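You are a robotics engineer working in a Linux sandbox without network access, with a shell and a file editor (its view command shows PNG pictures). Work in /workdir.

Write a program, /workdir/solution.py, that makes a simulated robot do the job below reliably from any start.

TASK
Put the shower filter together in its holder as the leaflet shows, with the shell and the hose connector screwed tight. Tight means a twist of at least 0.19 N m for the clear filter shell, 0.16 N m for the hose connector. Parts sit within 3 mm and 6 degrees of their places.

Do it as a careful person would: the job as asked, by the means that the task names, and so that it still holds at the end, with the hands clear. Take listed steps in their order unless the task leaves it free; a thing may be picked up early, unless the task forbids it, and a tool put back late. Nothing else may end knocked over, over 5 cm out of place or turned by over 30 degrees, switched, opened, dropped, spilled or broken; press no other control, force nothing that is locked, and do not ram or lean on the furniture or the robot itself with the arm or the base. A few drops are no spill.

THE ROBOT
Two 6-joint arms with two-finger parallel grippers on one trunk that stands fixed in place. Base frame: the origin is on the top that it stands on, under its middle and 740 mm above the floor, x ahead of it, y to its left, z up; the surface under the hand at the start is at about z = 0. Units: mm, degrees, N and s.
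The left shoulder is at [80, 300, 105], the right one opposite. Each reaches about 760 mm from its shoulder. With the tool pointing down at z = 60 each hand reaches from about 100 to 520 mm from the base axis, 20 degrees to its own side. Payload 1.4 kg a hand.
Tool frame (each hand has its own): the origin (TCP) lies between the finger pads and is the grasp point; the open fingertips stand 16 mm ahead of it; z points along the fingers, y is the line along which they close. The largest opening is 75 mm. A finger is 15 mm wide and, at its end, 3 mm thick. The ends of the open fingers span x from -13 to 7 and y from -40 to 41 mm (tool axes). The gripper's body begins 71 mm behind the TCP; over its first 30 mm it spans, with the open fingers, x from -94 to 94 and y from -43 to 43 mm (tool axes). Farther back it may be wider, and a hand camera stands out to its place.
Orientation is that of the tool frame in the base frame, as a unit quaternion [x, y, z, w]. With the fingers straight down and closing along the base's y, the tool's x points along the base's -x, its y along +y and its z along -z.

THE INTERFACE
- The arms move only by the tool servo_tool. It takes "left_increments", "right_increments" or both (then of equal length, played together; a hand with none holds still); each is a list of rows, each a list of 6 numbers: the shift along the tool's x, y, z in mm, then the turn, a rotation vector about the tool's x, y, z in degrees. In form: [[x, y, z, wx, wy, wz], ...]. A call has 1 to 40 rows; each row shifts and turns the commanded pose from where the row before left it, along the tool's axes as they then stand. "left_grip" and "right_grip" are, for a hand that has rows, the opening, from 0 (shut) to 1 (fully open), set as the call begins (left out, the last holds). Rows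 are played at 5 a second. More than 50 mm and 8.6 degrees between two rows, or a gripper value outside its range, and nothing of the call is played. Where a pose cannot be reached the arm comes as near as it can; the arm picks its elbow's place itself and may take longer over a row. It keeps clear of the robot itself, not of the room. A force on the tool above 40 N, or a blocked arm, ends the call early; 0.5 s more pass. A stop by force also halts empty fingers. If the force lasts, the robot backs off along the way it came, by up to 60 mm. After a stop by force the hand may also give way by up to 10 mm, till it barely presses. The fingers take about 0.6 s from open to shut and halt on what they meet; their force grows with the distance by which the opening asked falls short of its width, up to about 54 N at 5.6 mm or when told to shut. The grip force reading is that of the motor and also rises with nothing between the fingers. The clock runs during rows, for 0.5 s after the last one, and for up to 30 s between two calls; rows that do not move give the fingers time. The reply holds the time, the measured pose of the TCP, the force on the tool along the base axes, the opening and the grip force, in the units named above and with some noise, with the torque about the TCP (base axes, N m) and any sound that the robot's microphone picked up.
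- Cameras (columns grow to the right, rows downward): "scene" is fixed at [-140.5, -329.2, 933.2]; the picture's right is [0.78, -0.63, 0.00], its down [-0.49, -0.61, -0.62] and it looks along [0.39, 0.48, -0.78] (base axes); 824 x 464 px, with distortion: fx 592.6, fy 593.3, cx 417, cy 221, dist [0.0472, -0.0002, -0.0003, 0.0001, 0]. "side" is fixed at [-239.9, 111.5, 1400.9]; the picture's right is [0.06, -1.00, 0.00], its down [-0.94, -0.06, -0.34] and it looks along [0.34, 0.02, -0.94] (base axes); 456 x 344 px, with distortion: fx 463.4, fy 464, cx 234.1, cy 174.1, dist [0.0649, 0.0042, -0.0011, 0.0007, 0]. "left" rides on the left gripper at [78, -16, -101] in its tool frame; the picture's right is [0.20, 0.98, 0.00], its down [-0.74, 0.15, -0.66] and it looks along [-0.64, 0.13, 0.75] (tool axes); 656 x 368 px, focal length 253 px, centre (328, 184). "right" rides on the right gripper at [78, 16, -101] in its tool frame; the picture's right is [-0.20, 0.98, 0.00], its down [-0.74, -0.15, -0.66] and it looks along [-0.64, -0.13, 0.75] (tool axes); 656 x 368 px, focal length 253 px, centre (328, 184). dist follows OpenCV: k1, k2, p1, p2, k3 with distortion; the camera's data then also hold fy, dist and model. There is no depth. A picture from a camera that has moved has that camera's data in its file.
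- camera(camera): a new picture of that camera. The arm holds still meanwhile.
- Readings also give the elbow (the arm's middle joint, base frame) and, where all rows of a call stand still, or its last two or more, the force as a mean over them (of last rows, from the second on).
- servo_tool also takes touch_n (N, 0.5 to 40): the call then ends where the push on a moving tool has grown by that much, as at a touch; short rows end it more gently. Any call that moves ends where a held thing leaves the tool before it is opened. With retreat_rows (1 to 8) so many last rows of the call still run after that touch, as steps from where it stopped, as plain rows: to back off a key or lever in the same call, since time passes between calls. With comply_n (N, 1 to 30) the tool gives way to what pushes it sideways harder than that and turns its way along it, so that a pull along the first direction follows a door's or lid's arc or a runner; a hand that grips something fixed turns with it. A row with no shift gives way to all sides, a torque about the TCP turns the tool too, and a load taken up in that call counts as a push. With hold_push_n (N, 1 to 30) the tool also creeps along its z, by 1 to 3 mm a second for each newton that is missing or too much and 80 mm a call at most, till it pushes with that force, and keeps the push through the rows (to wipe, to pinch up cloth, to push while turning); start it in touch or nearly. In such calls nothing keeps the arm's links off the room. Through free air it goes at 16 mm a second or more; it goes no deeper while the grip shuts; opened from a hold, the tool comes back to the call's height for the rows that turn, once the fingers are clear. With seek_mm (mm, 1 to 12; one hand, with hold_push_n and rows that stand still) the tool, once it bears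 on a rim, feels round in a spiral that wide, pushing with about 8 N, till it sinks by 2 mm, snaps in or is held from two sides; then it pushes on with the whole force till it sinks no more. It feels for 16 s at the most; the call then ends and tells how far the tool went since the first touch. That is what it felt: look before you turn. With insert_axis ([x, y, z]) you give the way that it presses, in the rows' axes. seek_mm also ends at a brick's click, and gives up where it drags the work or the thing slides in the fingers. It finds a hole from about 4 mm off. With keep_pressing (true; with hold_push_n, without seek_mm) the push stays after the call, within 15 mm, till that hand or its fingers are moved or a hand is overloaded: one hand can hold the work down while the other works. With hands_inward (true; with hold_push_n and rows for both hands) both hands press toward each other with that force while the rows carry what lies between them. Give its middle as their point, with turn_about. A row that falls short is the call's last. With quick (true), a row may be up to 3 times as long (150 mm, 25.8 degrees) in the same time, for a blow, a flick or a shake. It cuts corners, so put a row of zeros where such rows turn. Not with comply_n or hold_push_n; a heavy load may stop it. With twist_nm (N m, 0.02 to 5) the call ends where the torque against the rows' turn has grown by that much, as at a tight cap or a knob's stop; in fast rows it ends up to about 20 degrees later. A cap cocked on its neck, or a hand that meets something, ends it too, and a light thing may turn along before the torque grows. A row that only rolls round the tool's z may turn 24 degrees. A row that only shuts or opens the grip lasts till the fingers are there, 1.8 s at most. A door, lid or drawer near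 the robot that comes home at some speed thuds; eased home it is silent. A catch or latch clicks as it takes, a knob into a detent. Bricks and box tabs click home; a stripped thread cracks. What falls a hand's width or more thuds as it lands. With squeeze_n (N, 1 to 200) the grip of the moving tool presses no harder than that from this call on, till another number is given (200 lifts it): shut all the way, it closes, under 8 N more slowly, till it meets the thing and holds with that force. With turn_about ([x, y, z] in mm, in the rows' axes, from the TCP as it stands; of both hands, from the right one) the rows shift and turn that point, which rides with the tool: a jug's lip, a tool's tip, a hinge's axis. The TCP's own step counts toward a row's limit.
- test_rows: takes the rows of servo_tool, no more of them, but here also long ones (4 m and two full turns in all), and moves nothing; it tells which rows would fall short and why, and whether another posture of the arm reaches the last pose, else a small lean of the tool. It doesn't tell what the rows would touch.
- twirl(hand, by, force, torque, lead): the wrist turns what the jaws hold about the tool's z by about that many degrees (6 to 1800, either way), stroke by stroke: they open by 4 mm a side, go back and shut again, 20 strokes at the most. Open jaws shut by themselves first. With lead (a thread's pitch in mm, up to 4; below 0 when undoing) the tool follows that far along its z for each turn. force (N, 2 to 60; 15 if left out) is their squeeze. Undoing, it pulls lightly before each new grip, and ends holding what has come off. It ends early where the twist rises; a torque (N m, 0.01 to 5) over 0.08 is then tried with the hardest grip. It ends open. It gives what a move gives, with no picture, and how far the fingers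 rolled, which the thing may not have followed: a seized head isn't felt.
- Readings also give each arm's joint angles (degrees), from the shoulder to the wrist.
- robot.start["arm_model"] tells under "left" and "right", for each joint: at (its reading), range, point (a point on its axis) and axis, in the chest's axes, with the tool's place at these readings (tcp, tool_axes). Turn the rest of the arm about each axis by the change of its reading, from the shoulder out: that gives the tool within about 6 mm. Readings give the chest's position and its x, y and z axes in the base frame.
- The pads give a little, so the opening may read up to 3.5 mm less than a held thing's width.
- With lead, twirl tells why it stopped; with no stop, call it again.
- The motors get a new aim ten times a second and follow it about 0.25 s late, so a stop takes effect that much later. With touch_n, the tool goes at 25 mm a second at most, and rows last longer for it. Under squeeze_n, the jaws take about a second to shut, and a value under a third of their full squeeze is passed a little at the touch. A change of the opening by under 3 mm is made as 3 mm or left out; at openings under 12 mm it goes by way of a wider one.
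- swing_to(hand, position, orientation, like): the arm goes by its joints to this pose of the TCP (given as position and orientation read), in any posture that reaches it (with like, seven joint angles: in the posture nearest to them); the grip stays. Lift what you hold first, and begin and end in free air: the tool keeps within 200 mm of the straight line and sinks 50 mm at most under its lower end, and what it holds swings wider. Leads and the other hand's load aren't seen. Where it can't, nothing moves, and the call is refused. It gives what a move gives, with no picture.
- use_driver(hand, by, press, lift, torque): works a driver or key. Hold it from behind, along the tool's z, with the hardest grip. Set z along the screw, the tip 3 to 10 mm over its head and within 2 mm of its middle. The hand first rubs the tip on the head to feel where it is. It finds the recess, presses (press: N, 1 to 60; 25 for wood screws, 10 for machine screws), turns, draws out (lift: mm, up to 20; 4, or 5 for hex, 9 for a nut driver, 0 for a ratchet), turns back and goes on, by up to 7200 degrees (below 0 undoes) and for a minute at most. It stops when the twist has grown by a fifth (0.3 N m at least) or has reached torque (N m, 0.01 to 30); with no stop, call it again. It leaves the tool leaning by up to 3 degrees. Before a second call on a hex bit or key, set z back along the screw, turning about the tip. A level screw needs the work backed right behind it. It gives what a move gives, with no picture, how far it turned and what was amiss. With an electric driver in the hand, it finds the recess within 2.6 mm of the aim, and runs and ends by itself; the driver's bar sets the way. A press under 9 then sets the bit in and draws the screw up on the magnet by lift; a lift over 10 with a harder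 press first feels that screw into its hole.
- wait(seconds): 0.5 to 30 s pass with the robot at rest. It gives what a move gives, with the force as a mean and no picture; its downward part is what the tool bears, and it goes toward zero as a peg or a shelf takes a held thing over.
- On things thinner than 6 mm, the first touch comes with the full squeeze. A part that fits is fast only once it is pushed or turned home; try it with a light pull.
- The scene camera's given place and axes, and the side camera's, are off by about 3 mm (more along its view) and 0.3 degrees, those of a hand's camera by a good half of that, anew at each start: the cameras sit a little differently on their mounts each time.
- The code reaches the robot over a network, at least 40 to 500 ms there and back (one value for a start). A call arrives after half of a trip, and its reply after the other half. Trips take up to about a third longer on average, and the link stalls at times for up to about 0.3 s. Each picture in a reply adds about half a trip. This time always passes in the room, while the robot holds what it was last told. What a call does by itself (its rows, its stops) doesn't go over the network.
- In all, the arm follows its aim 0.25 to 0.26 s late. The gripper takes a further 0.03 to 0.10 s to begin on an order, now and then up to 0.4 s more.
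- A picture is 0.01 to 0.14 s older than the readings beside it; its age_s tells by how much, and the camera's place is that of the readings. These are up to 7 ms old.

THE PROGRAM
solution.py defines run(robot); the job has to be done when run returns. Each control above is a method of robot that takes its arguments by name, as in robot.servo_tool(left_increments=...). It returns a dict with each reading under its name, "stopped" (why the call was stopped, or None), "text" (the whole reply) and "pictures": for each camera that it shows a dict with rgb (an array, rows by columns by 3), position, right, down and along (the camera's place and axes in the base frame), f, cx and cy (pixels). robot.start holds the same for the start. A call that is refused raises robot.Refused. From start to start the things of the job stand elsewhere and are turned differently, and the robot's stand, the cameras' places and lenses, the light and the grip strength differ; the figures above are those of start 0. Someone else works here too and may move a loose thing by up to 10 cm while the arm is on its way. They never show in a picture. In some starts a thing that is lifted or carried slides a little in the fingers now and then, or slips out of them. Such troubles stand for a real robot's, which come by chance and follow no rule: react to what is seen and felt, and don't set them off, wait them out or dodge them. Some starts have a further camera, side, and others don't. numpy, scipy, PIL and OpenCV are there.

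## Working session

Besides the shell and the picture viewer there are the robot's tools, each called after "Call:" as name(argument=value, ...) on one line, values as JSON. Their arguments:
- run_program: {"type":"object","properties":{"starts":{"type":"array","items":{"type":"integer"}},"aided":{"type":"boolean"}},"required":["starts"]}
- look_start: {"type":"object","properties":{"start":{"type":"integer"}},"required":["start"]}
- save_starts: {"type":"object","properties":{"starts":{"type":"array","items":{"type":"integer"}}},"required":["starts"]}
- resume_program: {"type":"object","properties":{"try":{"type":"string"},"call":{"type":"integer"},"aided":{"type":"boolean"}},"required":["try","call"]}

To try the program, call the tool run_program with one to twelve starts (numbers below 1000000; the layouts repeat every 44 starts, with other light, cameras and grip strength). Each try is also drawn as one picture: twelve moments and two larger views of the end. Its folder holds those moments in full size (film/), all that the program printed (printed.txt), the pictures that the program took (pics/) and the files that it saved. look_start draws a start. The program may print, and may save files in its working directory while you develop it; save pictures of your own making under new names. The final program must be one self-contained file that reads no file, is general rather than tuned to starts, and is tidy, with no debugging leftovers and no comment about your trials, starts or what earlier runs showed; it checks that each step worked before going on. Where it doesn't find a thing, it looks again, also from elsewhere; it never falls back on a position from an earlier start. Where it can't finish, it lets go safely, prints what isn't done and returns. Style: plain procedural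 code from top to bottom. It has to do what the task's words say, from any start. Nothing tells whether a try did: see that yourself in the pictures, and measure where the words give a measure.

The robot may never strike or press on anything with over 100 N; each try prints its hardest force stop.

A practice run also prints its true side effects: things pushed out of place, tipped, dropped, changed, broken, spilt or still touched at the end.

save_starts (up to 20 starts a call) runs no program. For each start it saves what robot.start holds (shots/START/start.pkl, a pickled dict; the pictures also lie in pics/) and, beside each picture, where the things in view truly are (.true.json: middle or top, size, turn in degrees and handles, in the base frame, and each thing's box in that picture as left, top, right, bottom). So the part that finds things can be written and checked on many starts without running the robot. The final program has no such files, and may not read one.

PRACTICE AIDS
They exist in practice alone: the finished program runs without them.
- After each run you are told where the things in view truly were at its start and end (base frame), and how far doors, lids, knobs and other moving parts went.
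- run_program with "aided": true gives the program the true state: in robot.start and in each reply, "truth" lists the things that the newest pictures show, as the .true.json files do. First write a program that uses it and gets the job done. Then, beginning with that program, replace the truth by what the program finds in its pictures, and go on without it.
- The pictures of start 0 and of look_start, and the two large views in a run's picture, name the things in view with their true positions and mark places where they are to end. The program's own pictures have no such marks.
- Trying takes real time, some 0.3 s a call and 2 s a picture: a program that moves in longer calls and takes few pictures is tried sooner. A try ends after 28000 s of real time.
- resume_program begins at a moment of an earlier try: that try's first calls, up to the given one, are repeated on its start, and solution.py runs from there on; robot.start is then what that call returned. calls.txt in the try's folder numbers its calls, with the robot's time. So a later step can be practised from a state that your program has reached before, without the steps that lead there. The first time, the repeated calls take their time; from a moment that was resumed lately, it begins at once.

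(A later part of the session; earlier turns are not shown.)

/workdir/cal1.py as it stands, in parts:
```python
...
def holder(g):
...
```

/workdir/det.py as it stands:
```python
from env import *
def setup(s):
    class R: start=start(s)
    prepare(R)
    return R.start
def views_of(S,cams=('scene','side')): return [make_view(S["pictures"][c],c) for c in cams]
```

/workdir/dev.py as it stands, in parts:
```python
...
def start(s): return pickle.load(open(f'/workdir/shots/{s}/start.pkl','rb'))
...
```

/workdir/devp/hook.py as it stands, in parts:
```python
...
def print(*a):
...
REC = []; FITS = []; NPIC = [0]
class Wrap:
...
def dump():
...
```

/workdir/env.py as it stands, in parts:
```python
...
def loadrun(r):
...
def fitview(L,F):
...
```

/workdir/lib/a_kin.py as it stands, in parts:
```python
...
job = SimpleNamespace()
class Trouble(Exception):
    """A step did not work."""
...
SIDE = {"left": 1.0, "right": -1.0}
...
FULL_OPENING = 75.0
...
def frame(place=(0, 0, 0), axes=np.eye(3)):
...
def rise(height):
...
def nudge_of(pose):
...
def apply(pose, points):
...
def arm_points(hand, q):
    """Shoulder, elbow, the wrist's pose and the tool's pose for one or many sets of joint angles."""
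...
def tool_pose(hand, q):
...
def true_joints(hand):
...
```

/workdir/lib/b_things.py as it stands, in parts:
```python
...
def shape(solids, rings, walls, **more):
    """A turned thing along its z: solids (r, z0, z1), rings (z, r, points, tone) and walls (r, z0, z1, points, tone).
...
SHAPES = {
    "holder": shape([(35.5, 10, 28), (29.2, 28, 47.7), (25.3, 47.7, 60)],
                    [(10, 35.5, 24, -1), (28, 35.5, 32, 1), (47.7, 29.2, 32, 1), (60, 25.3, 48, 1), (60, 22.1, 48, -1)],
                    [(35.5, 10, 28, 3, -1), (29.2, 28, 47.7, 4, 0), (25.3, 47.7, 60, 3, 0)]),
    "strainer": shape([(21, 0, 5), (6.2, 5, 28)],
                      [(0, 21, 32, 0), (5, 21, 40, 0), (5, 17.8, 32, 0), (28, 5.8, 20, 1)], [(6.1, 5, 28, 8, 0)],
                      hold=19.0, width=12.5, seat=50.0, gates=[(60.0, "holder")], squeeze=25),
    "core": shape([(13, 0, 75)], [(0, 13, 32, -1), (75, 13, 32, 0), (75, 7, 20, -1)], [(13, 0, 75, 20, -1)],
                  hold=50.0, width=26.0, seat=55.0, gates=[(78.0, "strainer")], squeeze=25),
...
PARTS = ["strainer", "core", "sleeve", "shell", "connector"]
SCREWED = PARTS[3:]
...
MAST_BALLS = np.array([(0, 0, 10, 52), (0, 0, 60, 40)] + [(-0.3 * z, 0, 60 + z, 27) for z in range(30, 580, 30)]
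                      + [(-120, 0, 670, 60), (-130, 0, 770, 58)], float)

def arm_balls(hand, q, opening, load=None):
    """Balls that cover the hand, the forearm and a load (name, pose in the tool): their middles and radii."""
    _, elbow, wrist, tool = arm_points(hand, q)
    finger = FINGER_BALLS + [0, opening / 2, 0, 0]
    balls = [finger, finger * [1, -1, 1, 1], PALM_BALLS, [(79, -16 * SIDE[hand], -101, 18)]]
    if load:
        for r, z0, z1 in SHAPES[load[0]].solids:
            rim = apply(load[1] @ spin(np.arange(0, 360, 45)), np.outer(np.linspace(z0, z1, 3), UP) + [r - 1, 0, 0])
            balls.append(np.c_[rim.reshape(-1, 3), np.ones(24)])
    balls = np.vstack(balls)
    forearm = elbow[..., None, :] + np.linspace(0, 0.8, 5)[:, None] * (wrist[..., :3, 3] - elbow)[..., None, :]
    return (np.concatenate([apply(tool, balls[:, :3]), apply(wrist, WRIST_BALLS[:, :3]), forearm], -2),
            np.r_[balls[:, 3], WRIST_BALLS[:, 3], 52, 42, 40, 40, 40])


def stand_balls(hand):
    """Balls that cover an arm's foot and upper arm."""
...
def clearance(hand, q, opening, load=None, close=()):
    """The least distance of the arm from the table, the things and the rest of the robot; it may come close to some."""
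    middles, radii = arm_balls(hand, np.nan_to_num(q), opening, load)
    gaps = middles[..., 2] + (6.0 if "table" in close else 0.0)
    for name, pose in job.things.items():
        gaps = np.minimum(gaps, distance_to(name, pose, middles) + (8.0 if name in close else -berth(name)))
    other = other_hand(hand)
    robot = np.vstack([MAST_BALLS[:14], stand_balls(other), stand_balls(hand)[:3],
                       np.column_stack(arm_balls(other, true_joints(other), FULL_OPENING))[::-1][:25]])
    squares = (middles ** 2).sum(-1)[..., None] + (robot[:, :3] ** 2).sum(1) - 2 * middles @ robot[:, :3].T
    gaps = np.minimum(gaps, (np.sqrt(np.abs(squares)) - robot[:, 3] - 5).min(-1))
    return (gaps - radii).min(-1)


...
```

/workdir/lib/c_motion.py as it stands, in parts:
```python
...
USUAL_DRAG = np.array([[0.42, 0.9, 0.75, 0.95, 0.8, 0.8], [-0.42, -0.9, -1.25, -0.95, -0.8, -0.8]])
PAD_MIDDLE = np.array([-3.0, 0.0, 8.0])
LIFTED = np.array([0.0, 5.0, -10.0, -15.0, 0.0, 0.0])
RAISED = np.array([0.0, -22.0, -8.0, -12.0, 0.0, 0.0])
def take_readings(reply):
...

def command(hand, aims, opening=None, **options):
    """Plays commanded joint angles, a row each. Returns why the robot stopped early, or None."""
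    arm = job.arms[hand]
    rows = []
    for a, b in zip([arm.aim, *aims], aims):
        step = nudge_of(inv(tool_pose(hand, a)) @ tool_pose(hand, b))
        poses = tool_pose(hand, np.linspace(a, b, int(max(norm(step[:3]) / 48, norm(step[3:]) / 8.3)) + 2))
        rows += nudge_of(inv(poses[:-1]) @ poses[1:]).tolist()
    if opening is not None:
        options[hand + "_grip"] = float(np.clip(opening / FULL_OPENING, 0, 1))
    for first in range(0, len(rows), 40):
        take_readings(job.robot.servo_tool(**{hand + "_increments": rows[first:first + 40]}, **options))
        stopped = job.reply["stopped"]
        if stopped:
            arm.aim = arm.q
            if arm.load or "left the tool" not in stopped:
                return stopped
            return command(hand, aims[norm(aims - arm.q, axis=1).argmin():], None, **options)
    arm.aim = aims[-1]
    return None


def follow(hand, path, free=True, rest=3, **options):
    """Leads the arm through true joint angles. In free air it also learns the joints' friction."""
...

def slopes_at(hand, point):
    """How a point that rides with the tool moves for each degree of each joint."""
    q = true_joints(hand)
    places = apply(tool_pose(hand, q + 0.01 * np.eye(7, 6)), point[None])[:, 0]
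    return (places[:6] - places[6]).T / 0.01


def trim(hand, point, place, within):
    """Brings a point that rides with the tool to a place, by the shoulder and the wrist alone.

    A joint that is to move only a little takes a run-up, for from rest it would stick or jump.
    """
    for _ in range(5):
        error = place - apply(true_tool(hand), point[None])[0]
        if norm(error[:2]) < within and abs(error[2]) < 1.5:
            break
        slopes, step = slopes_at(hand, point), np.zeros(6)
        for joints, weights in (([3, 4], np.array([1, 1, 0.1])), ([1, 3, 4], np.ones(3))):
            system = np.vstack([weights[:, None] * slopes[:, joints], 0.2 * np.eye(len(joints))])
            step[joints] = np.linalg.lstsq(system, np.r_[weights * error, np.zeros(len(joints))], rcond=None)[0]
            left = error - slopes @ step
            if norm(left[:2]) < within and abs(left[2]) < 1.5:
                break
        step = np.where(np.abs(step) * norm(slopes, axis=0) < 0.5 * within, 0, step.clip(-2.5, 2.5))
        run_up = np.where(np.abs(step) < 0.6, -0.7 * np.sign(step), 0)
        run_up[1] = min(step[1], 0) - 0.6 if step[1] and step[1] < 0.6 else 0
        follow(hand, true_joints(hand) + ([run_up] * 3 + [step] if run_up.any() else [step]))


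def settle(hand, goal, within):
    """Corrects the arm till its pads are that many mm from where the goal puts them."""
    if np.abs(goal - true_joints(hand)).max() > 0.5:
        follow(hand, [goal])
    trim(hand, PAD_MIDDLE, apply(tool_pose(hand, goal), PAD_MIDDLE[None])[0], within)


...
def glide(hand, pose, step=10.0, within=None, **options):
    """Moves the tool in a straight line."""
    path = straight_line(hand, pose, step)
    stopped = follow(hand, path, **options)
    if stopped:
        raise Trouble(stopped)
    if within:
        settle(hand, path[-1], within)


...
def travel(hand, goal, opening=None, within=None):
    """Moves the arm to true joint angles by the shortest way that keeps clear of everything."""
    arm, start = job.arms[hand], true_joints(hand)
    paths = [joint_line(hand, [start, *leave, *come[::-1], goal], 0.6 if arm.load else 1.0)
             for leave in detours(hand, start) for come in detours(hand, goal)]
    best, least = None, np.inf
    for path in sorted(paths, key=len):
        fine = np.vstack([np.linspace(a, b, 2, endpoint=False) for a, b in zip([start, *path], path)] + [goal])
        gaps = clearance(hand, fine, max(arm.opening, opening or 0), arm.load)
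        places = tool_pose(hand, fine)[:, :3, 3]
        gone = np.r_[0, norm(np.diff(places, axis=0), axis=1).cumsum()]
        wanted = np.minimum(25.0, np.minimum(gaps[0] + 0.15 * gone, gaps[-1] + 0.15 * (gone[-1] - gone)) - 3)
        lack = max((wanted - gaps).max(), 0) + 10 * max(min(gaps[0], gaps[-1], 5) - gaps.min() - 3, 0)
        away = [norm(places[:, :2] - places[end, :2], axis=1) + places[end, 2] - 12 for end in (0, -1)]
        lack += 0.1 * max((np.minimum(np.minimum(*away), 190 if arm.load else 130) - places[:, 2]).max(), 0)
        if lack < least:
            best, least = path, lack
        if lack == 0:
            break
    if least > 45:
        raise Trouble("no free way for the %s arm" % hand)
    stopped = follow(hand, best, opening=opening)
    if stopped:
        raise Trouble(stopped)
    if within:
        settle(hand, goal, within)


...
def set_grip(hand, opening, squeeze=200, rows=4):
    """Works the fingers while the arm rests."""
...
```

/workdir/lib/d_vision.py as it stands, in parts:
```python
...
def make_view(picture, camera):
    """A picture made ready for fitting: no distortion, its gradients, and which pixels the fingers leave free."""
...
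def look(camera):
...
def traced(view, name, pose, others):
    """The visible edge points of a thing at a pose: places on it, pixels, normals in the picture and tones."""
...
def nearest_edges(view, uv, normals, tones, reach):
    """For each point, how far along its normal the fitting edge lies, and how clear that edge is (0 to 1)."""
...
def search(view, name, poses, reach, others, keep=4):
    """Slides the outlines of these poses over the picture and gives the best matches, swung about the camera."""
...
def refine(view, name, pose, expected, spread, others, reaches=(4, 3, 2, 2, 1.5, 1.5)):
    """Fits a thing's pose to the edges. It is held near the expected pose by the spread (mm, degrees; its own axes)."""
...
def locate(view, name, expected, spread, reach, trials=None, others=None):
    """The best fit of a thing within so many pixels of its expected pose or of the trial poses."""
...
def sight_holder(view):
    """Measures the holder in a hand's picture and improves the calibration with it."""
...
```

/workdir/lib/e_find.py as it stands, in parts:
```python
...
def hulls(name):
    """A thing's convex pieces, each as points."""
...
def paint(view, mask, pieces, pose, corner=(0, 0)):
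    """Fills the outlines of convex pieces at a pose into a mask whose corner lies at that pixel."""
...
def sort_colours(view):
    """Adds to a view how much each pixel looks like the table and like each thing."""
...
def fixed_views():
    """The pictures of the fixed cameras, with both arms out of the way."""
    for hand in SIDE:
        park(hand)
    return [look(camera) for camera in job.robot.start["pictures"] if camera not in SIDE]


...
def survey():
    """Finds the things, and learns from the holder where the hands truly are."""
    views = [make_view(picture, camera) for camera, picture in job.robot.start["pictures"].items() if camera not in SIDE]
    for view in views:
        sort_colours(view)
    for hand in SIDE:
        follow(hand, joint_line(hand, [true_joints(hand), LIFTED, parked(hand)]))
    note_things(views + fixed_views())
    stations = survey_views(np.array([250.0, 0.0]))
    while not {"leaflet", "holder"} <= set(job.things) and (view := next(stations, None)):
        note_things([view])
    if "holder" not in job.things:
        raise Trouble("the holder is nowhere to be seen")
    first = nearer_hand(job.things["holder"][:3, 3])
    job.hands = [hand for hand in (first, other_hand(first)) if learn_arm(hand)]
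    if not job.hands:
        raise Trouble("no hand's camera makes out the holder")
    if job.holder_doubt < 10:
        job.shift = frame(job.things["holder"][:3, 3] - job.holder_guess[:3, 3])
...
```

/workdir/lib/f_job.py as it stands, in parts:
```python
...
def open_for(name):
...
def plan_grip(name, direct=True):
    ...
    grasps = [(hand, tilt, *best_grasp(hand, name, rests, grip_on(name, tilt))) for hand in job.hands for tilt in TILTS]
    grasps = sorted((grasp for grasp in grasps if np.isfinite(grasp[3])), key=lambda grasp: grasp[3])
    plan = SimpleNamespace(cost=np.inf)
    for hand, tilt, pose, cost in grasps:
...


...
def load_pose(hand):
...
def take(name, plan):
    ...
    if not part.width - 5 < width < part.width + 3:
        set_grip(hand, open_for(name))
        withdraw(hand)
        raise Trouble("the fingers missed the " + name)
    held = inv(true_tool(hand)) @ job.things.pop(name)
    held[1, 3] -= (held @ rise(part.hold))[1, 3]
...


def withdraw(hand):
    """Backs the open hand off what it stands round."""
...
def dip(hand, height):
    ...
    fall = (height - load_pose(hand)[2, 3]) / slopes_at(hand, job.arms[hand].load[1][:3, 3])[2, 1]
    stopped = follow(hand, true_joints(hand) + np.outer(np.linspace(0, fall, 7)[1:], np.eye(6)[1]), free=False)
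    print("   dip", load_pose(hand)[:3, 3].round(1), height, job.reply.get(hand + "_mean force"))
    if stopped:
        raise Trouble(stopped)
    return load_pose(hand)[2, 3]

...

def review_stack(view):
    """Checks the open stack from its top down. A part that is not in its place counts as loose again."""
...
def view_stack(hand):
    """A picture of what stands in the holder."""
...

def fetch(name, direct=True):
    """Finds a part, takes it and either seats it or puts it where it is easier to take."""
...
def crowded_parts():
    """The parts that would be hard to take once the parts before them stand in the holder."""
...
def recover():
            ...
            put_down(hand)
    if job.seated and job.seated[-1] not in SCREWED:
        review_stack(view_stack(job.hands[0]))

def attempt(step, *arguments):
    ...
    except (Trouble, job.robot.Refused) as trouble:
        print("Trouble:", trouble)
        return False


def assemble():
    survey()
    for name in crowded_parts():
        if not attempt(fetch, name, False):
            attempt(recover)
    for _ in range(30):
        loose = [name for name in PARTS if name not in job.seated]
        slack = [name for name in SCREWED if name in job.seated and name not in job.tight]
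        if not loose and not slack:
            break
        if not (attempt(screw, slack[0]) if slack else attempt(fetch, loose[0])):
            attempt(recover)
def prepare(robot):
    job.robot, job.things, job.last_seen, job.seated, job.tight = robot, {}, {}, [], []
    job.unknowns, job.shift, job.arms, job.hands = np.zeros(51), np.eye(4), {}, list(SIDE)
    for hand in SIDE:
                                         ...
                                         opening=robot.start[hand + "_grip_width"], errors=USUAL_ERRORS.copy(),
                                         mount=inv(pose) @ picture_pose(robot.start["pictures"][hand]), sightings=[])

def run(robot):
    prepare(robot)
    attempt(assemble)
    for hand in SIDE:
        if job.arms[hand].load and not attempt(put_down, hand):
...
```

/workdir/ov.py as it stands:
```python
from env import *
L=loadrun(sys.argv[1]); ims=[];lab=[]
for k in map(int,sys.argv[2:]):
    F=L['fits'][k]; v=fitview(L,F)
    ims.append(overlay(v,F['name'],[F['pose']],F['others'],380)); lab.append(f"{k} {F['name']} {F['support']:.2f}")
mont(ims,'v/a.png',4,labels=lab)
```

```bash
cd /workdir && python3 - <<'E'
import re
def sub(f,a,b,n=1):
    s=open(f).read(); assert s.count(a)>=1,(f,a); open(f,'w').write(s.replace(a,b) if n==0 else s.replace(a,b,n))
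f='lib/c_motion.py'
sub(f,'''        step = nudge_of(inv(tool_pose(hand, a)) @ tool_pose(hand, b))
        poses = tool_pose(hand, np.linspace(a, b, int(max(norm(step[:3]) / 48, norm(step[3:]) / 8.3)) + 2))
        rows += nudge_of(inv(poses[:-1]) @ poses[1:]).tolist()
''','''        for count in range(2, 200):
            poses = tool_pose(hand, np.linspace(a, b, count))
            steps = nudge_of(inv(poses[:-1]) @ poses[1:])
            if norm(steps[:, :3], axis=1).max() < 48 and norm(steps[:, 3:], axis=1).max() < 8.3:
                break
        rows += steps.tolist()
''')
sub(f,'''            return command(hand, aims[norm(aims - arm.q, axis=1).argmin():], None, **options)
''','''            return command(hand, aims[norm(aims - arm.q, axis=1).argmin():], None, **options)
        if "out of reach" in job.reply["text"]:
            arm.barred.append(true_joints(hand))
            stay(hand)
            return "the %s arm does not get any farther" % hand
''')
sub(f,'''def command(hand, aims''','''def stay(hand):
    """Makes the arm's present pose the commanded one."""
    arm = job.arms[hand]
    arm.aim = arm.q
    try:
        take_readings(job.robot.swing_to(hand=hand, position=job.reply[hand + "_position"], like=job.reply[hand + "_joint angles"],
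                                         orientation=job.reply[hand + "_orientation"]))
    except job.robot.Refused:
        arm.aim = arm.q + np.where(arm.heading > 0, *USUAL_DRAG)


def command(hand, aims''')
sub(f,'''        follow(hand, true_joints(hand) + ([run_up] * 3 + [step] if run_up.any() else [step]))
''','''        go(hand, true_joints(hand) + ([run_up] * 3 + [step] if run_up.any() else [step]))
''')
sub(f,'''        follow(hand, [goal])
''','''        go(hand, [goal])
''')
sub(f,'''def slopes_at(''','''def go(hand, path, **options):
    """Follows a path that has to be free."""
    stopped = follow(hand, path, **options)
    if stopped:
        raise Trouble(stopped)


def slopes_at(''')
sub(f,'''    stopped = follow(hand, path, **options)
    if stopped:
        raise Trouble(stopped)
    if within:
        settle(hand, path[-1], within)''','''    go(hand, path, **options)
    if within:
        settle(hand, path[-1], within)''')
sub(f,'''    stopped = follow(hand, best, opening=opening)
    if stopped:
        raise Trouble(stopped)
''','''    go(hand, best, opening=opening)
''')
sub(f,'''LIFTED =''','''LIFTED =''')
f='lib/b_things.py'
sub(f,'''

def arm_balls(''','''CHEST_BALLS = np.array([(45, y, z, 14) for y in range(-260, 261, 26) for z in (72, 104)], float)


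def arm_balls(''')
sub(f,'''    robot = np.vstack([MAST_BALLS[:14], stand_balls(other), stand_balls(hand)[:3],
                       np.column_stack(arm_balls(other, true_joints(other), FULL_OPENING))[::-1][:25]])
    squares = (middles ** 2).sum(-1)[..., None] + (robot[:, :3] ** 2).sum(1) - 2 * middles @ robot[:, :3].T
    gaps = np.minimum(gaps, (np.sqrt(np.abs(squares)) - robot[:, 3] - 5).min(-1))
    return (gaps - radii).min(-1)
''','''    robot = np.vstack([MAST_BALLS[:14], CHEST_BALLS, stand_balls(other) + [0, 0, 0, 10], stand_balls(hand)[:2] - [0, 0, 0, 10],
                       np.column_stack(arm_balls(other, true_joints(other), FULL_OPENING))[::-1][:25]])
    squares = (middles ** 2).sum(-1)[..., None] + (robot[:, :3] ** 2).sum(1) - 2 * middles @ robot[:, :3].T
    gaps = np.minimum(gaps, (np.sqrt(np.abs(squares)) - robot[:, 3] - 5).min(-1))
    gaps = np.minimum(gaps, norm(np.maximum(np.abs(np.abs(middles) - [62, 300, 0]) - [40, 106, 8], 0), axis=-1) + 4)
    shoulder, elbow, _, _ = arm_points(hand, np.nan_to_num(q))
    for share in (0, 0.2, 0.4, 0.6):
        own = norm(middles[..., :-5, :] - (shoulder + share * (elbow - shoulder))[..., None, :], axis=-1) - 52
        gaps[..., :-5] = np.minimum(gaps[..., :-5], own)
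    gaps = (gaps - radii).min(-1)
    for barred in job.arms[hand].barred:
        gaps = np.minimum(gaps, norm(np.nan_to_num(q - barred) * [1, 1, 1, 0.6, 0.6, 0.2], axis=-1) - 3)
    return gaps
''')
sub(f,'''shape([(13, 0, 75)], [(0, 13, 32, -1), (75, 13, 32, 0), (75, 7, 20, -1)], [(13, 0, 75, 20, -1)],''','''shape([(12.8, 0, 75)], [(0.2, 12.7, 32, -1), (74.8, 12.7, 32, 0), (75, 7, 20, -1)], [(12.7, 0, 75, 20, -1)],''')
f='lib/f_job.py'
sub(f,"sightings=[])","sightings=[], barred=[])")
sub(f,'''    stopped = follow(hand, true_joints(hand) + np.outer(np.linspace(0, fall, 7)[1:], np.eye(6)[1]), free=False)
''','''    go(hand, true_joints(hand) + np.outer(np.linspace(0, fall, 7)[1:], np.eye(6)[1]), free=False)
''')
sub(f,'''    if stopped:
        raise Trouble(stopped)
    return load_pose(hand)[2, 3]''','''    return load_pose(hand)[2, 3]''')
E
cat > shp.py <<'E'
# per-feature edge residuals for fits, with the pose refitted under tight constraints
from env import *
import collections
name=sys.argv[1]; caller=sys.argv[2]; acc=collections.defaultdict(list)
for r in sys.argv[3:]:
    L=loadrun(r)
    for k,F in enumerate(L['fits']):
        if F['name']!=name or F['caller']!=caller or F['support']<0.3 or F['pose'][2,2]<0.95: continue
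        v=fitview(L,F); P=F['expected'].copy()
        if caller=='fit_on_table': P=frame([*F['pose'][:2,3],0]); sp=[8,8,.01,.01,.01,.01]
        elif caller=='see_seated': sp=[.5,.5,.01,.01,.01,.01]
        else: P=F['pose']; sp=F['spread']
        fit=refine(v,name,P,P,sp,F['others'])
        pl,uv,n,t=traced(v,name,fit.pose,F['others']); s,w=nearest_edges(v,uv,n,t,2.5)
        d=norm(apply(inv(v.pose)@fit.pose,pl),axis=1); rr=np.hypot(*pl[:,:2].T).round(1)
        eye=(inv(fit.pose)@v.pose)[:3,3]; near=(pl[:,:2]@eye[:2]>0)
        for i in range(len(pl)):
            ring=any(abs(pl[i,2]-z)<1e-6 and abs(rr[i]-r)<.06 for z,r,_,_ in SHAPES[name].rings)
            acc[(('ring',round(pl[i,2],1),rr[i],'near' if near[i] else 'far') if ring else ('wall',0,rr[i],''))].append((s[i]*d[i]/v.lens[0,0],w[i]))
for k in sorted(acc):
    a=np.array(acc[k]); g=a[a[:,1]>.25]
    print(k,len(a),'w %.2f'%a[:,1].mean(),'out mm',np.percentile(g[:,0],[25,50,75]).round(2) if len(g) else '')
E
export OMP_NUM_THREADS=1; for n in core sleeve strainer; do echo $n; python3 shp.py $n fit_on_table runs/014_start3 runs/014_start13; done; echo; python3 shp.py core see_seated runs/014_start3 runs/014_start13; grep -o '"name": "[a-z ]*"\|"size": \[[^]]*\]' shots/0/pics/*side*.true.json | paste - - | head; ls shots/0 shots/0/pics
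```

```text
core
sleeve
strainer

"name": "filter strainer"	"size": [42.0, 42.0, 28.0]
"name": "carbon core"	"size": [26.0, 26.0, 75.0]
"name": "pleated sleeve"	"size": [41.0, 41.0, 75.0]
"name": "clear filter shell"	"size": [59.0, 59.0, 101.0]
"name": "hose connector"	"size": [30.0, 30.0, 36.0]
"name": "leaflet"	"size": [420.0, 193.0, 265.0]
shots/0:
pics
start.pkl

shots/0/pics:
000_left.json
000_left.png
000_left.true.json
000_right.json
000_right.png
000_right.true.json
000_scene.json
000_scene.png
000_scene.true.json
000_side.json
000_side.png
000_side.true.jsonTraceback (most recent call last):
  File "/workdir/shp.py", line 9, in <module>
    v=fitview(L,F); P=F['expected'].copy()
  File "/workdir/env.py", line 14, in fitview
    v=make_view(p,'x'); v.camera=F['camera']; v.pose=F['vpose']; v.free=np.unpackbits(F['free'])[:v.free.size].reshape(v.free.shape)
  File "/workdir/lib/d_vision.py", line 23, in make_view
    view = SimpleNamespace(camera=camera, rgb=rgb, lens=lens, free=free, pose=job.shift @ picture_pose(picture), slack=10.0,
                                                                              ^^^^^^^^^
AttributeError: 'types.SimpleNamespace' object has no attribute 'shift'
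Traceback (most recent call last):
  File "/workdir/shp.py", line 9, in <module>
    v=fitview(L,F); P=F['expected'].copy()
  File "/workdir/env.py", line 14, in fitview
    v=make_view(p,'x'); v.camera=F['camera']; v.pose=F['vpose']; v.free=np.unpackbits(F['free'])[:v.free.size].reshape(v.free.shape)
  File "/workdir/lib/d_vision.py", line 23, in make_view
    view = SimpleNamespace(camera=camera, rgb=rgb, lens=lens, free=free, pose=job.shift @ picture_pose(picture), slack=10.0,
                                                                              ^^^^^^^^^
AttributeError: 'types.SimpleNamespace' object has no attribute 'shift'
Traceback (most recent call last):
  File "/workdir/shp.py", line 9, in <module>
    v=fitview(L,F); P=F['expected'].copy()
  File "/workdir/env.py", line 14, in fitview
    v=make_view(p,'x'); v.camera=F['camera']; v.pose=F['vpose']; v.free=np.unpackbits(F['free'])[:v.free.size].reshape(v.free.shape)
  File "/workdir/lib/d_vision.py", line 23, in make_view
    view = SimpleNamespace(camera=camera, rgb=rgb, lens=lens, free=free, pose=job.shift @ picture_pose(picture), slack=10.0,
                                                                              ^^^^^^^^^
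AttributeError: 'types.SimpleNamespace' object has no attribute 'shift'
Traceback (most recent call last):
  File "/workdir/shp.py", line 9, in <module>
    v=fitview(L,F); P=F['expected'].copy()
  File "/workdir/env.py", line 14, in fitview
    v=make_view(p,'x'); v.camera=F['camera']; v.pose=F['vpose']; v.free=np.unpackbits(F['free'])[:v.free.size].reshape(v.free.shape)
  File "/workdir/lib/d_vision.py", line 23, in make_view
    view = SimpleNamespace(camera=camera, rgb=rgb, lens=lens, free=free, pose=job.shift @ picture_pose(picture), slack=10.0,
                                                                              ^^^^^^^^^
AttributeError: 'types.SimpleNamespace' object has no attribute 'shift'
```

```bash
cd /workdir && echo "job.shift=np.eye(4)" >> env.py; export OMP_NUM_THREADS=1; for n in core sleeve strainer; do echo $n; python3 shp.py $n fit_on_table runs/014_start3 runs/014_start13 2>&1 | tail -12; done; echo; python3 shp.py core see_seated runs/014_start3 runs/014_start13 2>&1 | tail; grep -n "fit.*core" runs/014_start13/log.txt | head -20 | cut -c1-150
```

```text
core
('ring', np.float64(0.2), np.float64(12.7), 'far') 8 w 0.80 out mm [0.05 0.11 0.16]
('ring', np.float64(0.2), np.float64(12.7), 'near') 192 w 0.74 out mm [-0.02  0.38  1.26]
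('ring', np.float64(74.8), np.float64(12.7), 'far') 192 w 0.38 out mm [-1.39 -1.02  0.02]
('ring', np.float64(74.8), np.float64(12.7), 'near') 192 w 0.40 out mm [-0.    0.22  1.06]
('ring', np.float64(75.0), np.float64(7.0), 'far') 120 w 0.64 out mm [-1.34 -1.22 -0.55]
('ring', np.float64(75.0), np.float64(7.0), 'near') 120 w 0.21 out mm [-0.05  0.47  0.72]
('wall', 0, np.float64(12.7), '') 480 w 0.86 out mm [-0.11 -0.02  0.05]
sleeve
('ring', np.float64(0.0), np.float64(20.5), 'far') 26 w 0.62 out mm [0.08 0.38 1.52]
('ring', np.float64(0.0), np.float64(20.5), 'near') 421 w 0.62 out mm [-0.44 -0.14  0.13]
('ring', np.float64(75.0), np.float64(14.2), 'far') 118 w 0.79 out mm [-1.08 -0.99 -0.48]
('ring', np.float64(75.0), np.float64(14.2), 'near') 116 w 0.85 out mm [-0.89 -0.58 -0.09]
('ring', np.float64(75.0), np.float64(20.5), 'far') 166 w 0.77 out mm [-0.28 -0.07  0.24]
('ring', np.float64(75.0), np.float64(20.5), 'near') 164 w 0.56 out mm [-0.24  0.16  0.53]
('wall', 0, np.float64(20.5), '') 608 w 0.73 out mm [-0.02  0.13  0.39]
strainer
('ring', np.float64(0.0), np.float64(21.0), 'far') 2 w 0.83 out mm [0.35 0.46 0.57]
('ring', np.float64(0.0), np.float64(21.0), 'near') 567 w 0.76 out mm [-1.06 -0.65 -0.2 ]
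('ring', np.float64(5.0), np.float64(17.8), 'far') 407 w 0.72 out mm [-0.09  0.31  0.6 ]
('ring', np.float64(5.0), np.float64(17.8), 'near') 566 w 0.82 out mm [-0.29 -0.14  0.03]
('ring', np.float64(5.0), np.float64(21.0), 'far') 542 w 0.82 out mm [0.07 0.27 0.51]
('ring', np.float64(5.0), np.float64(21.0), 'near') 711 w 0.86 out mm [0.1  0.28 0.44]
('ring', np.float64(28.0), np.float64(5.8), 'far') 386 w 0.80 out mm [-0.68 -0.35  0.12]
('ring', np.float64(28.0), np.float64(5.8), 'near') 382 w 0.71 out mm [0.01 0.56 0.87]
('wall', 0, np.float64(6.1), '') 608 w 0.76 out mm [-0.2  -0.05  0.09]

('ring', np.float64(74.8), np.float64(12.7), 'far') 32 w 0.86 out mm [-1.06 -0.39 -0.07]
('ring', np.float64(74.8), np.float64(12.7), 'near') 32 w 0.66 out mm [-0.17  0.08  0.68]
('ring', np.float64(75.0), np.float64(7.0), 'far') 20 w 0.67 out mm [-0.39 -0.21 -0.01]
('ring', np.float64(75.0), np.float64(7.0), 'near') 20 w 0.73 out mm [-0.17  0.26  0.43]
('wall', 0, np.float64(12.7), '') 72 w 0.81 out mm [-0.42 -0.2  -0.03]
19:  76.2   fit 8 pic 23 right fit_on_table core sup 0.56 110 [ 2.  10.7 -5.2  0.1 -0.2  0. ] at [327.6 222.7  -5.2]
20:  76.2   fit 9 pic 23 right fit_on_table core sup 0.56 110 [ 3.5  8.4 -5.3  0.1 -0.2  0. ] at [327.6 222.7  -5.3]
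64: 184.9   fit 33 pic 71 right fit_on_table core sup 0.69 109 [ 3.   1.9 -3.2  0.3 -0.1  0. ] at [327.9 218.5  -3.2]
65: 184.9   fit 34 pic 71 right fit_on_table core sup 0.19 89 [ 0.7 -0.1 -8.1 -2.5  0.   0. ] at [309.2 206.6  12.3]
66: 184.9   fit 35 pic 71 right fit_on_table core sup 0.17 109 [ 0.3 -3.3  3.2 -2.5 -0.   0. ] at [376.7 249.6  12.7]
69: 197.5   fit 36 pic 76 right fit_on_table core sup 0.50 109 [ 4.  -0.8 -1.   0.1  0.1  0. ] at [324.7 221.3  -4.1]
70: 197.5   fit 37 pic 76 right fit_on_table core sup 0.50 109 [ 0.9  4.1 -1.   0.1  0.1  0. ] at [324.7 221.3  -4.1]
71: 205.5   fit 38 pic 80 right fit_on_table core sup 0.43 109 [-7.5  1.5  2.4  0.2  0.1 -0. ] at [324.  220.8  -1.7]
72: 205.5   fit 39 pic 80 right fit_on_table core sup 0.49 109 [-1.4  0.5  2.3  0.1  0.   0. ] at [323.6 220.3  -1.8]
73: 222.0   fit 40 pic 88 right see_load core sup 0.57 73 [-1.  -1.4  0.1  0.4  4.3  0. ] at [322.1 214.7  15.5]
76: 228.2   fit 42 pic 90 right see_load core sup 0.58 73 [ 0.2  0.  -0.   0.1  0.4  0. ] at [286.5  39.8 105.6]
81: 243.1   fit 45 pic 97 right see_load core sup 0.58 73 [-0.  -0.1  0.   0.1  0.   0. ] at [288.   39.9  83.9]
90: 260.9   fit 48 pic 104 right see_seated core sup 0.60 86 [ 1.   3.  -6.4 -0.   0.3 -0. ] at [290.9  43.1  48.6]
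```

```bash
cd /workdir && export OMP_NUM_THREADS=1; python3 ov.py runs/014_start3 92 95 97 99 101 107 91 102
```

```text
(no output)
```

View /workdir/v/a.png

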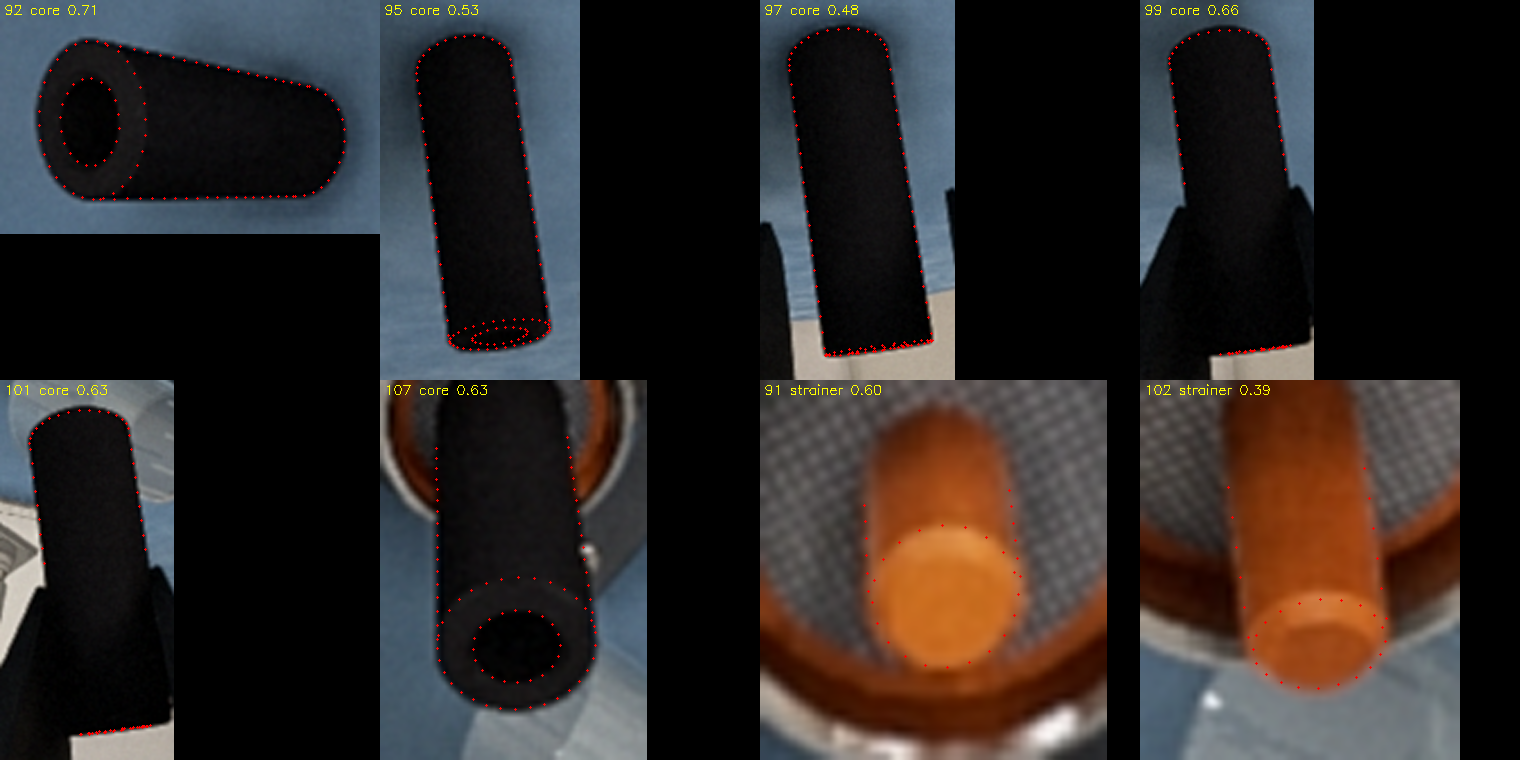

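```bash
cd /workdir && cat > edit.py <<'E'
def sub(f,a,b):
    f='/workdir/lib/'+f if not f.startswith(('/','devp')) else f
    s=open(f).read(); assert s.count(a)==1,(f,s.count(a),a); open(f,'w').write(s.replace(a,b))
def func(f,name,new):
    """replace a top-level function"""
    import re
    f='/workdir/lib/'+f
    s=open(f).read(); m=re.search(r'^def %s\(.*?(?=^\S|\Z)'%name,s[s.index('def %s('%name):],re.S|re.M)
    i=s.index('def %s('%name); rest=s[i:]; k=re.search(r'\n\n\n(?=\S)',rest)
    j=i+(k.start() if k else len(rest.rstrip('\n')))
    if new.strip(): s=s[:i]+new.strip('\n')+s[j:]
    else: s=s[:i]+s[j+3:]
    open(f,'w').write(s)
E
python3 - <<'E'
from edit import *
func('f_job.py','see_seated','''
def seat_of(name):
    return job.things["holder"] @ rise(SHAPES[name].seat)


def see_seated(view, name, up=1.2):
    """The fit of a part that is to sit in the holder."""
    return locate(view, name, seat_of(name), [1.2, 1.2, up, 0.3, 0.3, 0.01], 6)
''')
func('f_job.py','review_stack','''
def coloured(view, name, pose):
    """How much a picture has a part's look where its upper half is at this pose."""
    if not hasattr(view, "like"):
        sort_colours(view)
    top = hulls(name)[-1]
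    top[:, 2] = np.maximum(top[:, 2], SHAPES[name].height / 2)
    mask = paint(view, np.zeros_like(view.free), [top], pose) * view.free
    return (view.like[name] * mask).sum() / max(mask.sum(), 1)


def review_stack(view):
    """Checks which parts of the open stack are in their places. One that is not counts as loose again."""
    sight_holder(view)
    for name in PARTS[2::-1]:
        if name in job.things and name not in job.seated:
            continue
        fit = see_seated(view, name, 4.0)
        print("   review", name, round(fit.support, 2), round(coloured(view, name, fit.pose), 2), fit.pose[2, 3] - SHAPES[name].seat)
        if fit.support > 0.25 and fit.pose[2, 3] < SHAPES[name].seat + 3 and coloured(view, name, fit.pose) > 0.5:
            job.seated = PARTS[:PARTS.index(name) + 1]
            job.things.update({part: seat_of(part) for part in job.seated})
            return
        if name in job.seated:
            job.seated.remove(name)
            trials = seat_of(name) @ rise(np.arange(0, SHAPES[name].gates[0][0] - SHAPES[name].seat + 5, 8.0))
            fit = max((locate(view, name, trial, [5, 5, 5, 6, 6, 0.01], 12) for trial in trials), key=lambda fit: fit.support)
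            job.things[name] = fit.pose
            if fit.support > 0.25 and coloured(view, name, fit.pose) > 0.5:
                return
            del job.things[name]
''')
sub('f_job.py','''    grasps = sorted((grasp for grasp in grasps if np.isfinite(grasp[3])), key=lambda grasp: grasp[3])
''','''    grasps = [(hand, tilt, pose, cost + sum(10 + 30 * (abs(tilt - then) < 12) for missed, then in job.misses[name] if missed == hand))
              for hand, tilt, pose, cost in grasps if np.isfinite(cost)]
    grasps.sort(key=lambda grasp: grasp[3])
''')
sub('f_job.py','''        set_grip(hand, open_for(name))
        withdraw(hand)
        raise Trouble("the fingers missed the " + name)
''','''        job.misses[name].append((hand, plan.tilt))
        set_grip(hand, open_for(name))
        withdraw(hand)
        raise Trouble("the fingers missed the " + name)
''')
sub('f_job.py','''    job.unknowns, job.shift,''','''    job.misses, job.troubles = {name: [] for name in PARTS}, []
    job.unknowns, job.shift,''')
sub('f_job.py','''        print("Trouble:", trouble)
''','''        print("Trouble:", trouble)
        job.troubles.append(str(trouble))
''')
sub('f_job.py','''        if not loose and not slack:
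            break
''','''        if not loose and not slack or job.troubles and job.troubles.count(job.troubles[-1]) >= PATIENCE:
            break
''')
sub('f_job.py','''def fetch(name, direct=True):''','''PATIENCE = 6


def fetch(name, direct=True):''')
sub('f_job.py','''def assemble():
    survey()
    for name in crowded_parts():
        if not attempt(fetch, name, False):
            attempt(recover)
    for _ in range(30):''','''def make_room():
    survey()
    for name in crowded_parts():
        if not attempt(fetch, name, False):
            attempt(recover)


def assemble():
    for _ in range(30):''')
sub('f_job.py','''    attempt(assemble)
''','''    if attempt(make_room):
        assemble()
''')
sub('f_job.py','''    if job.seated and job.seated[-1] not in SCREWED:
        review_stack(view_stack(job.hands[0]))''','''    if "shell" not in job.seated:
        review_stack(view_stack(job.hands[0]))''')
E
cat >> devp/wrap.py <<'E'
PATIENCE = 2
def save_state():
    os.makedirs('state', exist_ok=True)
    pickle.dump({k: v for k, v in vars(job).items() if k not in ('robot', 'reply')}, open('state/%d.pkl' % (len(REC) + BASE), 'wb'))
BASE = 0
def _saving(f):
    def g(*a, **k):
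        save_state(); print('  STATE', len(REC) + BASE, f.__name__, a)
        return f(*a, **k)
    return g
_attempt = attempt
def attempt(step, *a):
    if len(job.troubles) > 5 and step.__name__ != 'g': return False
    return _attempt(step, *a)
fetch = _saving(fetch); screw = _saving(screw); seat = _saving(seat)
def resume(robot, rundir, call, then):
    global BASE
    BASE = call
    vars(job).update(pickle.load(open('/workdir/runs/%s/state/%d.pkl' % (rundir, call), 'rb')))
    job.robot = Wrap(robot); job.reply = dict(robot.start); job.reply.setdefault('time', 0)
    job.robot.start = pickle.load(open('/workdir/shots/0/start.pkl', 'rb')) if 0 else dict(robot.start, pictures={c: None for c in job.cameras})
    try: then()
    except Exception: print(traceback.format_exc()[-1200:])
    pickle.dump(dict(rec=REC, fits=FITS), open('log.pkl', 'wb'))
E
python3 - <<'E'
from edit import *
sub('e_find.py','''[look(camera) for camera in job.robot.start["pictures"] if camera not in SIDE]''','''[look(camera) for camera in job.cameras]''')
sub('e_find.py','''[make_view(picture, camera) for camera, picture in job.robot.start["pictures"].items() if camera not in SIDE]''','''[make_view(job.robot.start["pictures"][camera], camera) for camera in job.cameras]''')
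sub('f_job.py','''    job.misses, job.troubles =''','''    job.cameras = [camera for camera in robot.start["pictures"] if camera not in SIDE]
    job.misses, job.troubles =''')
s=open('devp/wrap.py').read()
s=s.replace("    job.robot.start = pickle.load(open('/workdir/shots/0/start.pkl', 'rb')) if 0 else dict(robot.start, pictures={c: None for c in job.cameras})\n","")
s=s.replace('''_attempt = attempt
def attempt(step, *a):
    if len(job.troubles) > 5 and step.__name__ != 'g': return False
    return _attempt(step, *a)
''','''_assemble = assemble
_recover = recover
def recover():
    _recover()
    if len(job.troubles) > 6: job.troubles += ['x'] * PATIENCE
''')
open('devp/wrap.py','w').write(s)
E
cat pl.py; (OMP_NUM_THREADS=1 timeout 560 python3 pl.py "range(0,22)" > o1 2>&1 & OMP_NUM_THREADS=1 timeout 560 python3 pl.py "range(22,44)" > o2 2>&1; wait); cut -c1-200 o1 o2
```

```text
from det import *
import time
H={**pickle.load(open('holders_0.pkl','rb')),**pickle.load(open('holders_22.pkl','rb'))}
for s in eval(sys.argv[1]):
    S=setup(s); t0=time.time()
    job.things={NAMES.get(n,n):truepose(t) for n,t in truth(s).items()}; job.things['holder']=frame(H[s][0][:3,3])
    out=f'{s:2d} '
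    out+=' '.join('%3.0f'%clearance(h,joint_line(h,[true_joints(h),LIFTED,parked(h)]),75.).min() for h in SIDE)
    for h in SIDE: job.arms[h].q=parked(h)
    if any(n not in job.things for n in PARTS): print(out,'missing'); continue
    cr=crowded_parts()
    def do(name,direct=True):
        global out
        for k in range(3):
            p=plan_grip(name,direct)
            if not np.isfinite(p.cost): out+=f' {name[:3]} NONE'; return
            out+=f' {name[:3] if not k else ">"} {p.hand[0]}{p.tilt}:{p.cost:.0f}'
            if p.direct: return
            del job.things[name]; g=grip_on(name,p.tilt)
            job.things[name]=best_parking(p.hand,name,g,free_spots(name))[0]@inv(g)
            if not direct: return
    for n in cr: do(n,False); out+='*'
    for n in PARTS:
        out+=' |'; do(n); job.things[n]=job.things['holder']@rise(SHAPES[n].seat); job.seated.append(n)
        if n in SCREWED:
            try: h,g,a,sp=plan_strokes(n); out+=f' [{h[0]}{np.degrees(np.arcsin(g[0,2])):.0f} {sp}]'
            except Trouble: out+=' [NO]'
    print(out,f'{time.time()-t0:.0f}s',flush=True)
    if len(sys.argv)>2: print({n:(truepose(t)[:3,3].round(),truepose(t)[:2,2].round(1)) for n,t in truth(s).items()},H[s][0][:2,3])
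 0  18  73 | str l0:34 | cor l15:0 | sle l15:4 | she l40:29 [l10 150] | con l15:24 [l10 150] 3s
 1  99  55 | str r0:33 | cor r15:0 | sle r15:2 | she l-60:53 > r20:2 [r10 150] | con r15:17 [r10 150] 4s
 2  63  28 she r-60:67* con NONE* | str r0:33 | cor r15:0 | sle r20:2 | she r20:2 [r10 150] | con NONE [r25 150] 5s
 3  77  78 | str l40:65 | cor l15:0 | sle r20:2 | she l40:30 [r10 150] | con r15:19 [r20 150] 5s
 4  99  99 str NONE* she r-60:54* | str NONE | cor l15:0 | sle l20:2 | she r20:3 [r10 150] | con r25:43 [r25 140] 6s
 5  61  99 | str l0:33 | cor l15:2 | sle l20:4 | she l70:94 > l20:2 [l10 150] | con l15:18 [l10 150] 5s
 6  80  32 | str l0:33 | cor l15:0 | sle l0:37 > l20:2 | she l-40:77 > l20:2 [r10 150] | con l15:20 [l15 150] 5s
 7  31  64 | str l0:33 | cor r15:0 | sle l20:2 | she l40:27 [r10 150] | con l15:17 [l10 150] 3s
 8  64  94 | str r0:35 | cor l15:0 | sle r20:5 | she l-40:51 > l25:5 [r10 150] | con r20:21 [r20 140] 4s
 9  70  99 | str l0:34 | cor r15:0 | sle l15:4 | she l-60:54 > l20:2 [r10 150] | con r20:21 [l15 150] 4s
10  66  99 | str l0:34 | cor l15:0 | sle r30:6 | she l40:64 [l10 150] | con l15:19 [l10 150] 3s
11  88  54 con NONE* | str r0:33 | cor l15:2 | sle r20:3 | she l45:58 [r10 150] | con NONE [r25 150] 3s
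12  62  99 | str r10:39 | cor l15:0 | sle r40:43 | she l60:43 > l20:2 [l10 150] | con l15:16 [l10 150] 4s
13  67  99 | str r10:36 | cor l15:0 | sle l20:6 | she l-60:53 > l20:2 [r10 150] | con l20:22 [l20 140] 4s
14  99  65 | str r10:37 | cor r15:1 | sle l20:2 | she l40:66 [l10 150] | con l50:136 > l15:20 [l25 150] 5s
15  99  81 she r-60:51* | str r0:33 | cor r20:2 | sle r15:3 | she r20:2 [r10 150] | con r15:19 [r10 150] 3s
16  79  99 | str r10:37 | cor r15:3 | sle l20:2 | she l90:173 > l55:42 > l20:2 [r10 150] | con l15:20 [l20 140] 5s
17  99  99 | str r0:33 | cor l15:0 | sle r20:3 | she l40:27 [r10 150] | con r15:21 [r20 150] 2s
18  70  99 | str l0:33 | cor l15:0 | sle r20:2 | she l60:48 > l20:2 [r10 150] | con r15:21 [r20 140] 4s
19  69  99 she r-60:102* | str l0:33 | cor l15:0 | sle l30:9 | she r25:5 [l10 150] | con l20:20 [l15 130] 4s
20  99  99 | str r0:35 | cor r15:0 | sle l20:6 | she l70:117 > l25:5 [r10 150] | con r20:21 [r20 140] 3s
21  72  99 | str l0:33 | cor r15:2 | sle l20:2 | she l-40:49 > l20:2 [r10 150] | con l15:20 [l20 140] 3s
22  95  59 | str r0:33 | cor l20:2 | sle r20:3 | she r-40:45 > r20:2 [r10 150] | con r15:18 [r20 150] 4s
23  49  99 | str l0:33 | cor l15:0 | sle r40:19 | she r60:52 > r30:8 [l10 150] | con l20:24 [l10 140] 5s
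24  33  97 | str l0:33 | cor l15:0 | sle l10:32 | she l80:174 > l50:43 > l20:2 [l10 150] | con l15:18 [l10 150] 5s
25  67  77 | str l0:33 | cor l15:0 | sle l15:3 | she l90:174 > l40:31 [l10 150] | con l25:32 [l10 150] 4s
26  79  99 | str r0:36 | cor l15:0 | sle r20:3 | she l40:33 [r10 150] | con r20:20 [r25 140] 3s
27  99  99 she r-60:60* | str r10:37 | cor l15:0 | sle l20:3 | she r25:5 [r10 150] | con r25:25 [l20 140] 5s
28  99  99 she l-45:48* | str r15:40 | cor l15:0 | sle r25:6 | she l20:2 [l10 150] | con l15:18 [l10 140] 4s
29  71  99 | str r15:39 | cor l15:0 | sle l20:2 | she l-75:146 > l-40:45 > l20:2 [l10 150] | con l15:18 [l10 140] 5s
30  76  75 | str l0:36 | cor l15:0 | sle l30:7 | she l70:87 > l20:2 [l10 150] | con l15:16 [l10 150] 4s
31  48  66 | str r10:38 | cor l15:0 | sle l10:16 | she l60:75 > l20:2 [l10 150] | con l15:16 [l10 150] 4s
32  99  99 | str l0:33 | cor r15:0 | sle l20:6 | she r90:178 > r40:33 [r10 150] | con l20:20 [l20 140] 4s
33  84  99 she r-50:127* | str l0:34 | cor l15:1 | sle l15:2 | she l30:9 [l10 150] | con l15:17 [l10 150] 4s
34  24  51 | str l0:35 | cor l15:3 | sle l25:5 | she r-40:67 > r40:12 [l10 150] | con l15:25 [l10 150] 4s
35  58  99 | str l0:33 | cor l15:0 | sle l25:5 | she l90:174 > l40:31 [l10 150] | con l15:16 [l10 150] 4s
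36  22  75 she NONE* | str l15:40 | cor l15:1 | sle r25:4 | she NONE [l10 150] | con l15:25 [l10 150] 3s
37  69  99 | str l0:33 | cor l15:0 | sle l20:4 | she l60:52 > l20:2 [l10 150] | con l20:26 [l10 150] 4s
38  99  80 | str r0:36 | cor l30:7 | sle r15:5 | she l-40:46 > r20:2 [r10 150] | con r15:17 [r10 150] 4s
39  92  99 | str l15:39 | cor l15:0 | sle l25:5 | she l70:91 > l20:2 [l10 150] | con r30:29 [l10 140] 3s
40  74  99 | str r0:36 | cor l15:0 | sle l20:6 | she l-40:46 > l20:2 [r10 150] | con r20:22 [l15 150] 4s
41  62  97 | str r10:36 | cor l15:0 | sle r25:5 | she l90:176 > l60:42 > l20:2 [r10 150] | con r40:45 [l20 140] 4s
42  57  58 she NONE* | str l30:55 | cor r15:0 | sle r20:3 | she NONE [r10 150] | con r15:19 [r20 150] 3s
43  35  99 | str l0:34 | cor l15:0 | sle r20:2 | she l60:81 > l20:2 [r10 150] | con r20:21 [l15 150] 3s
```

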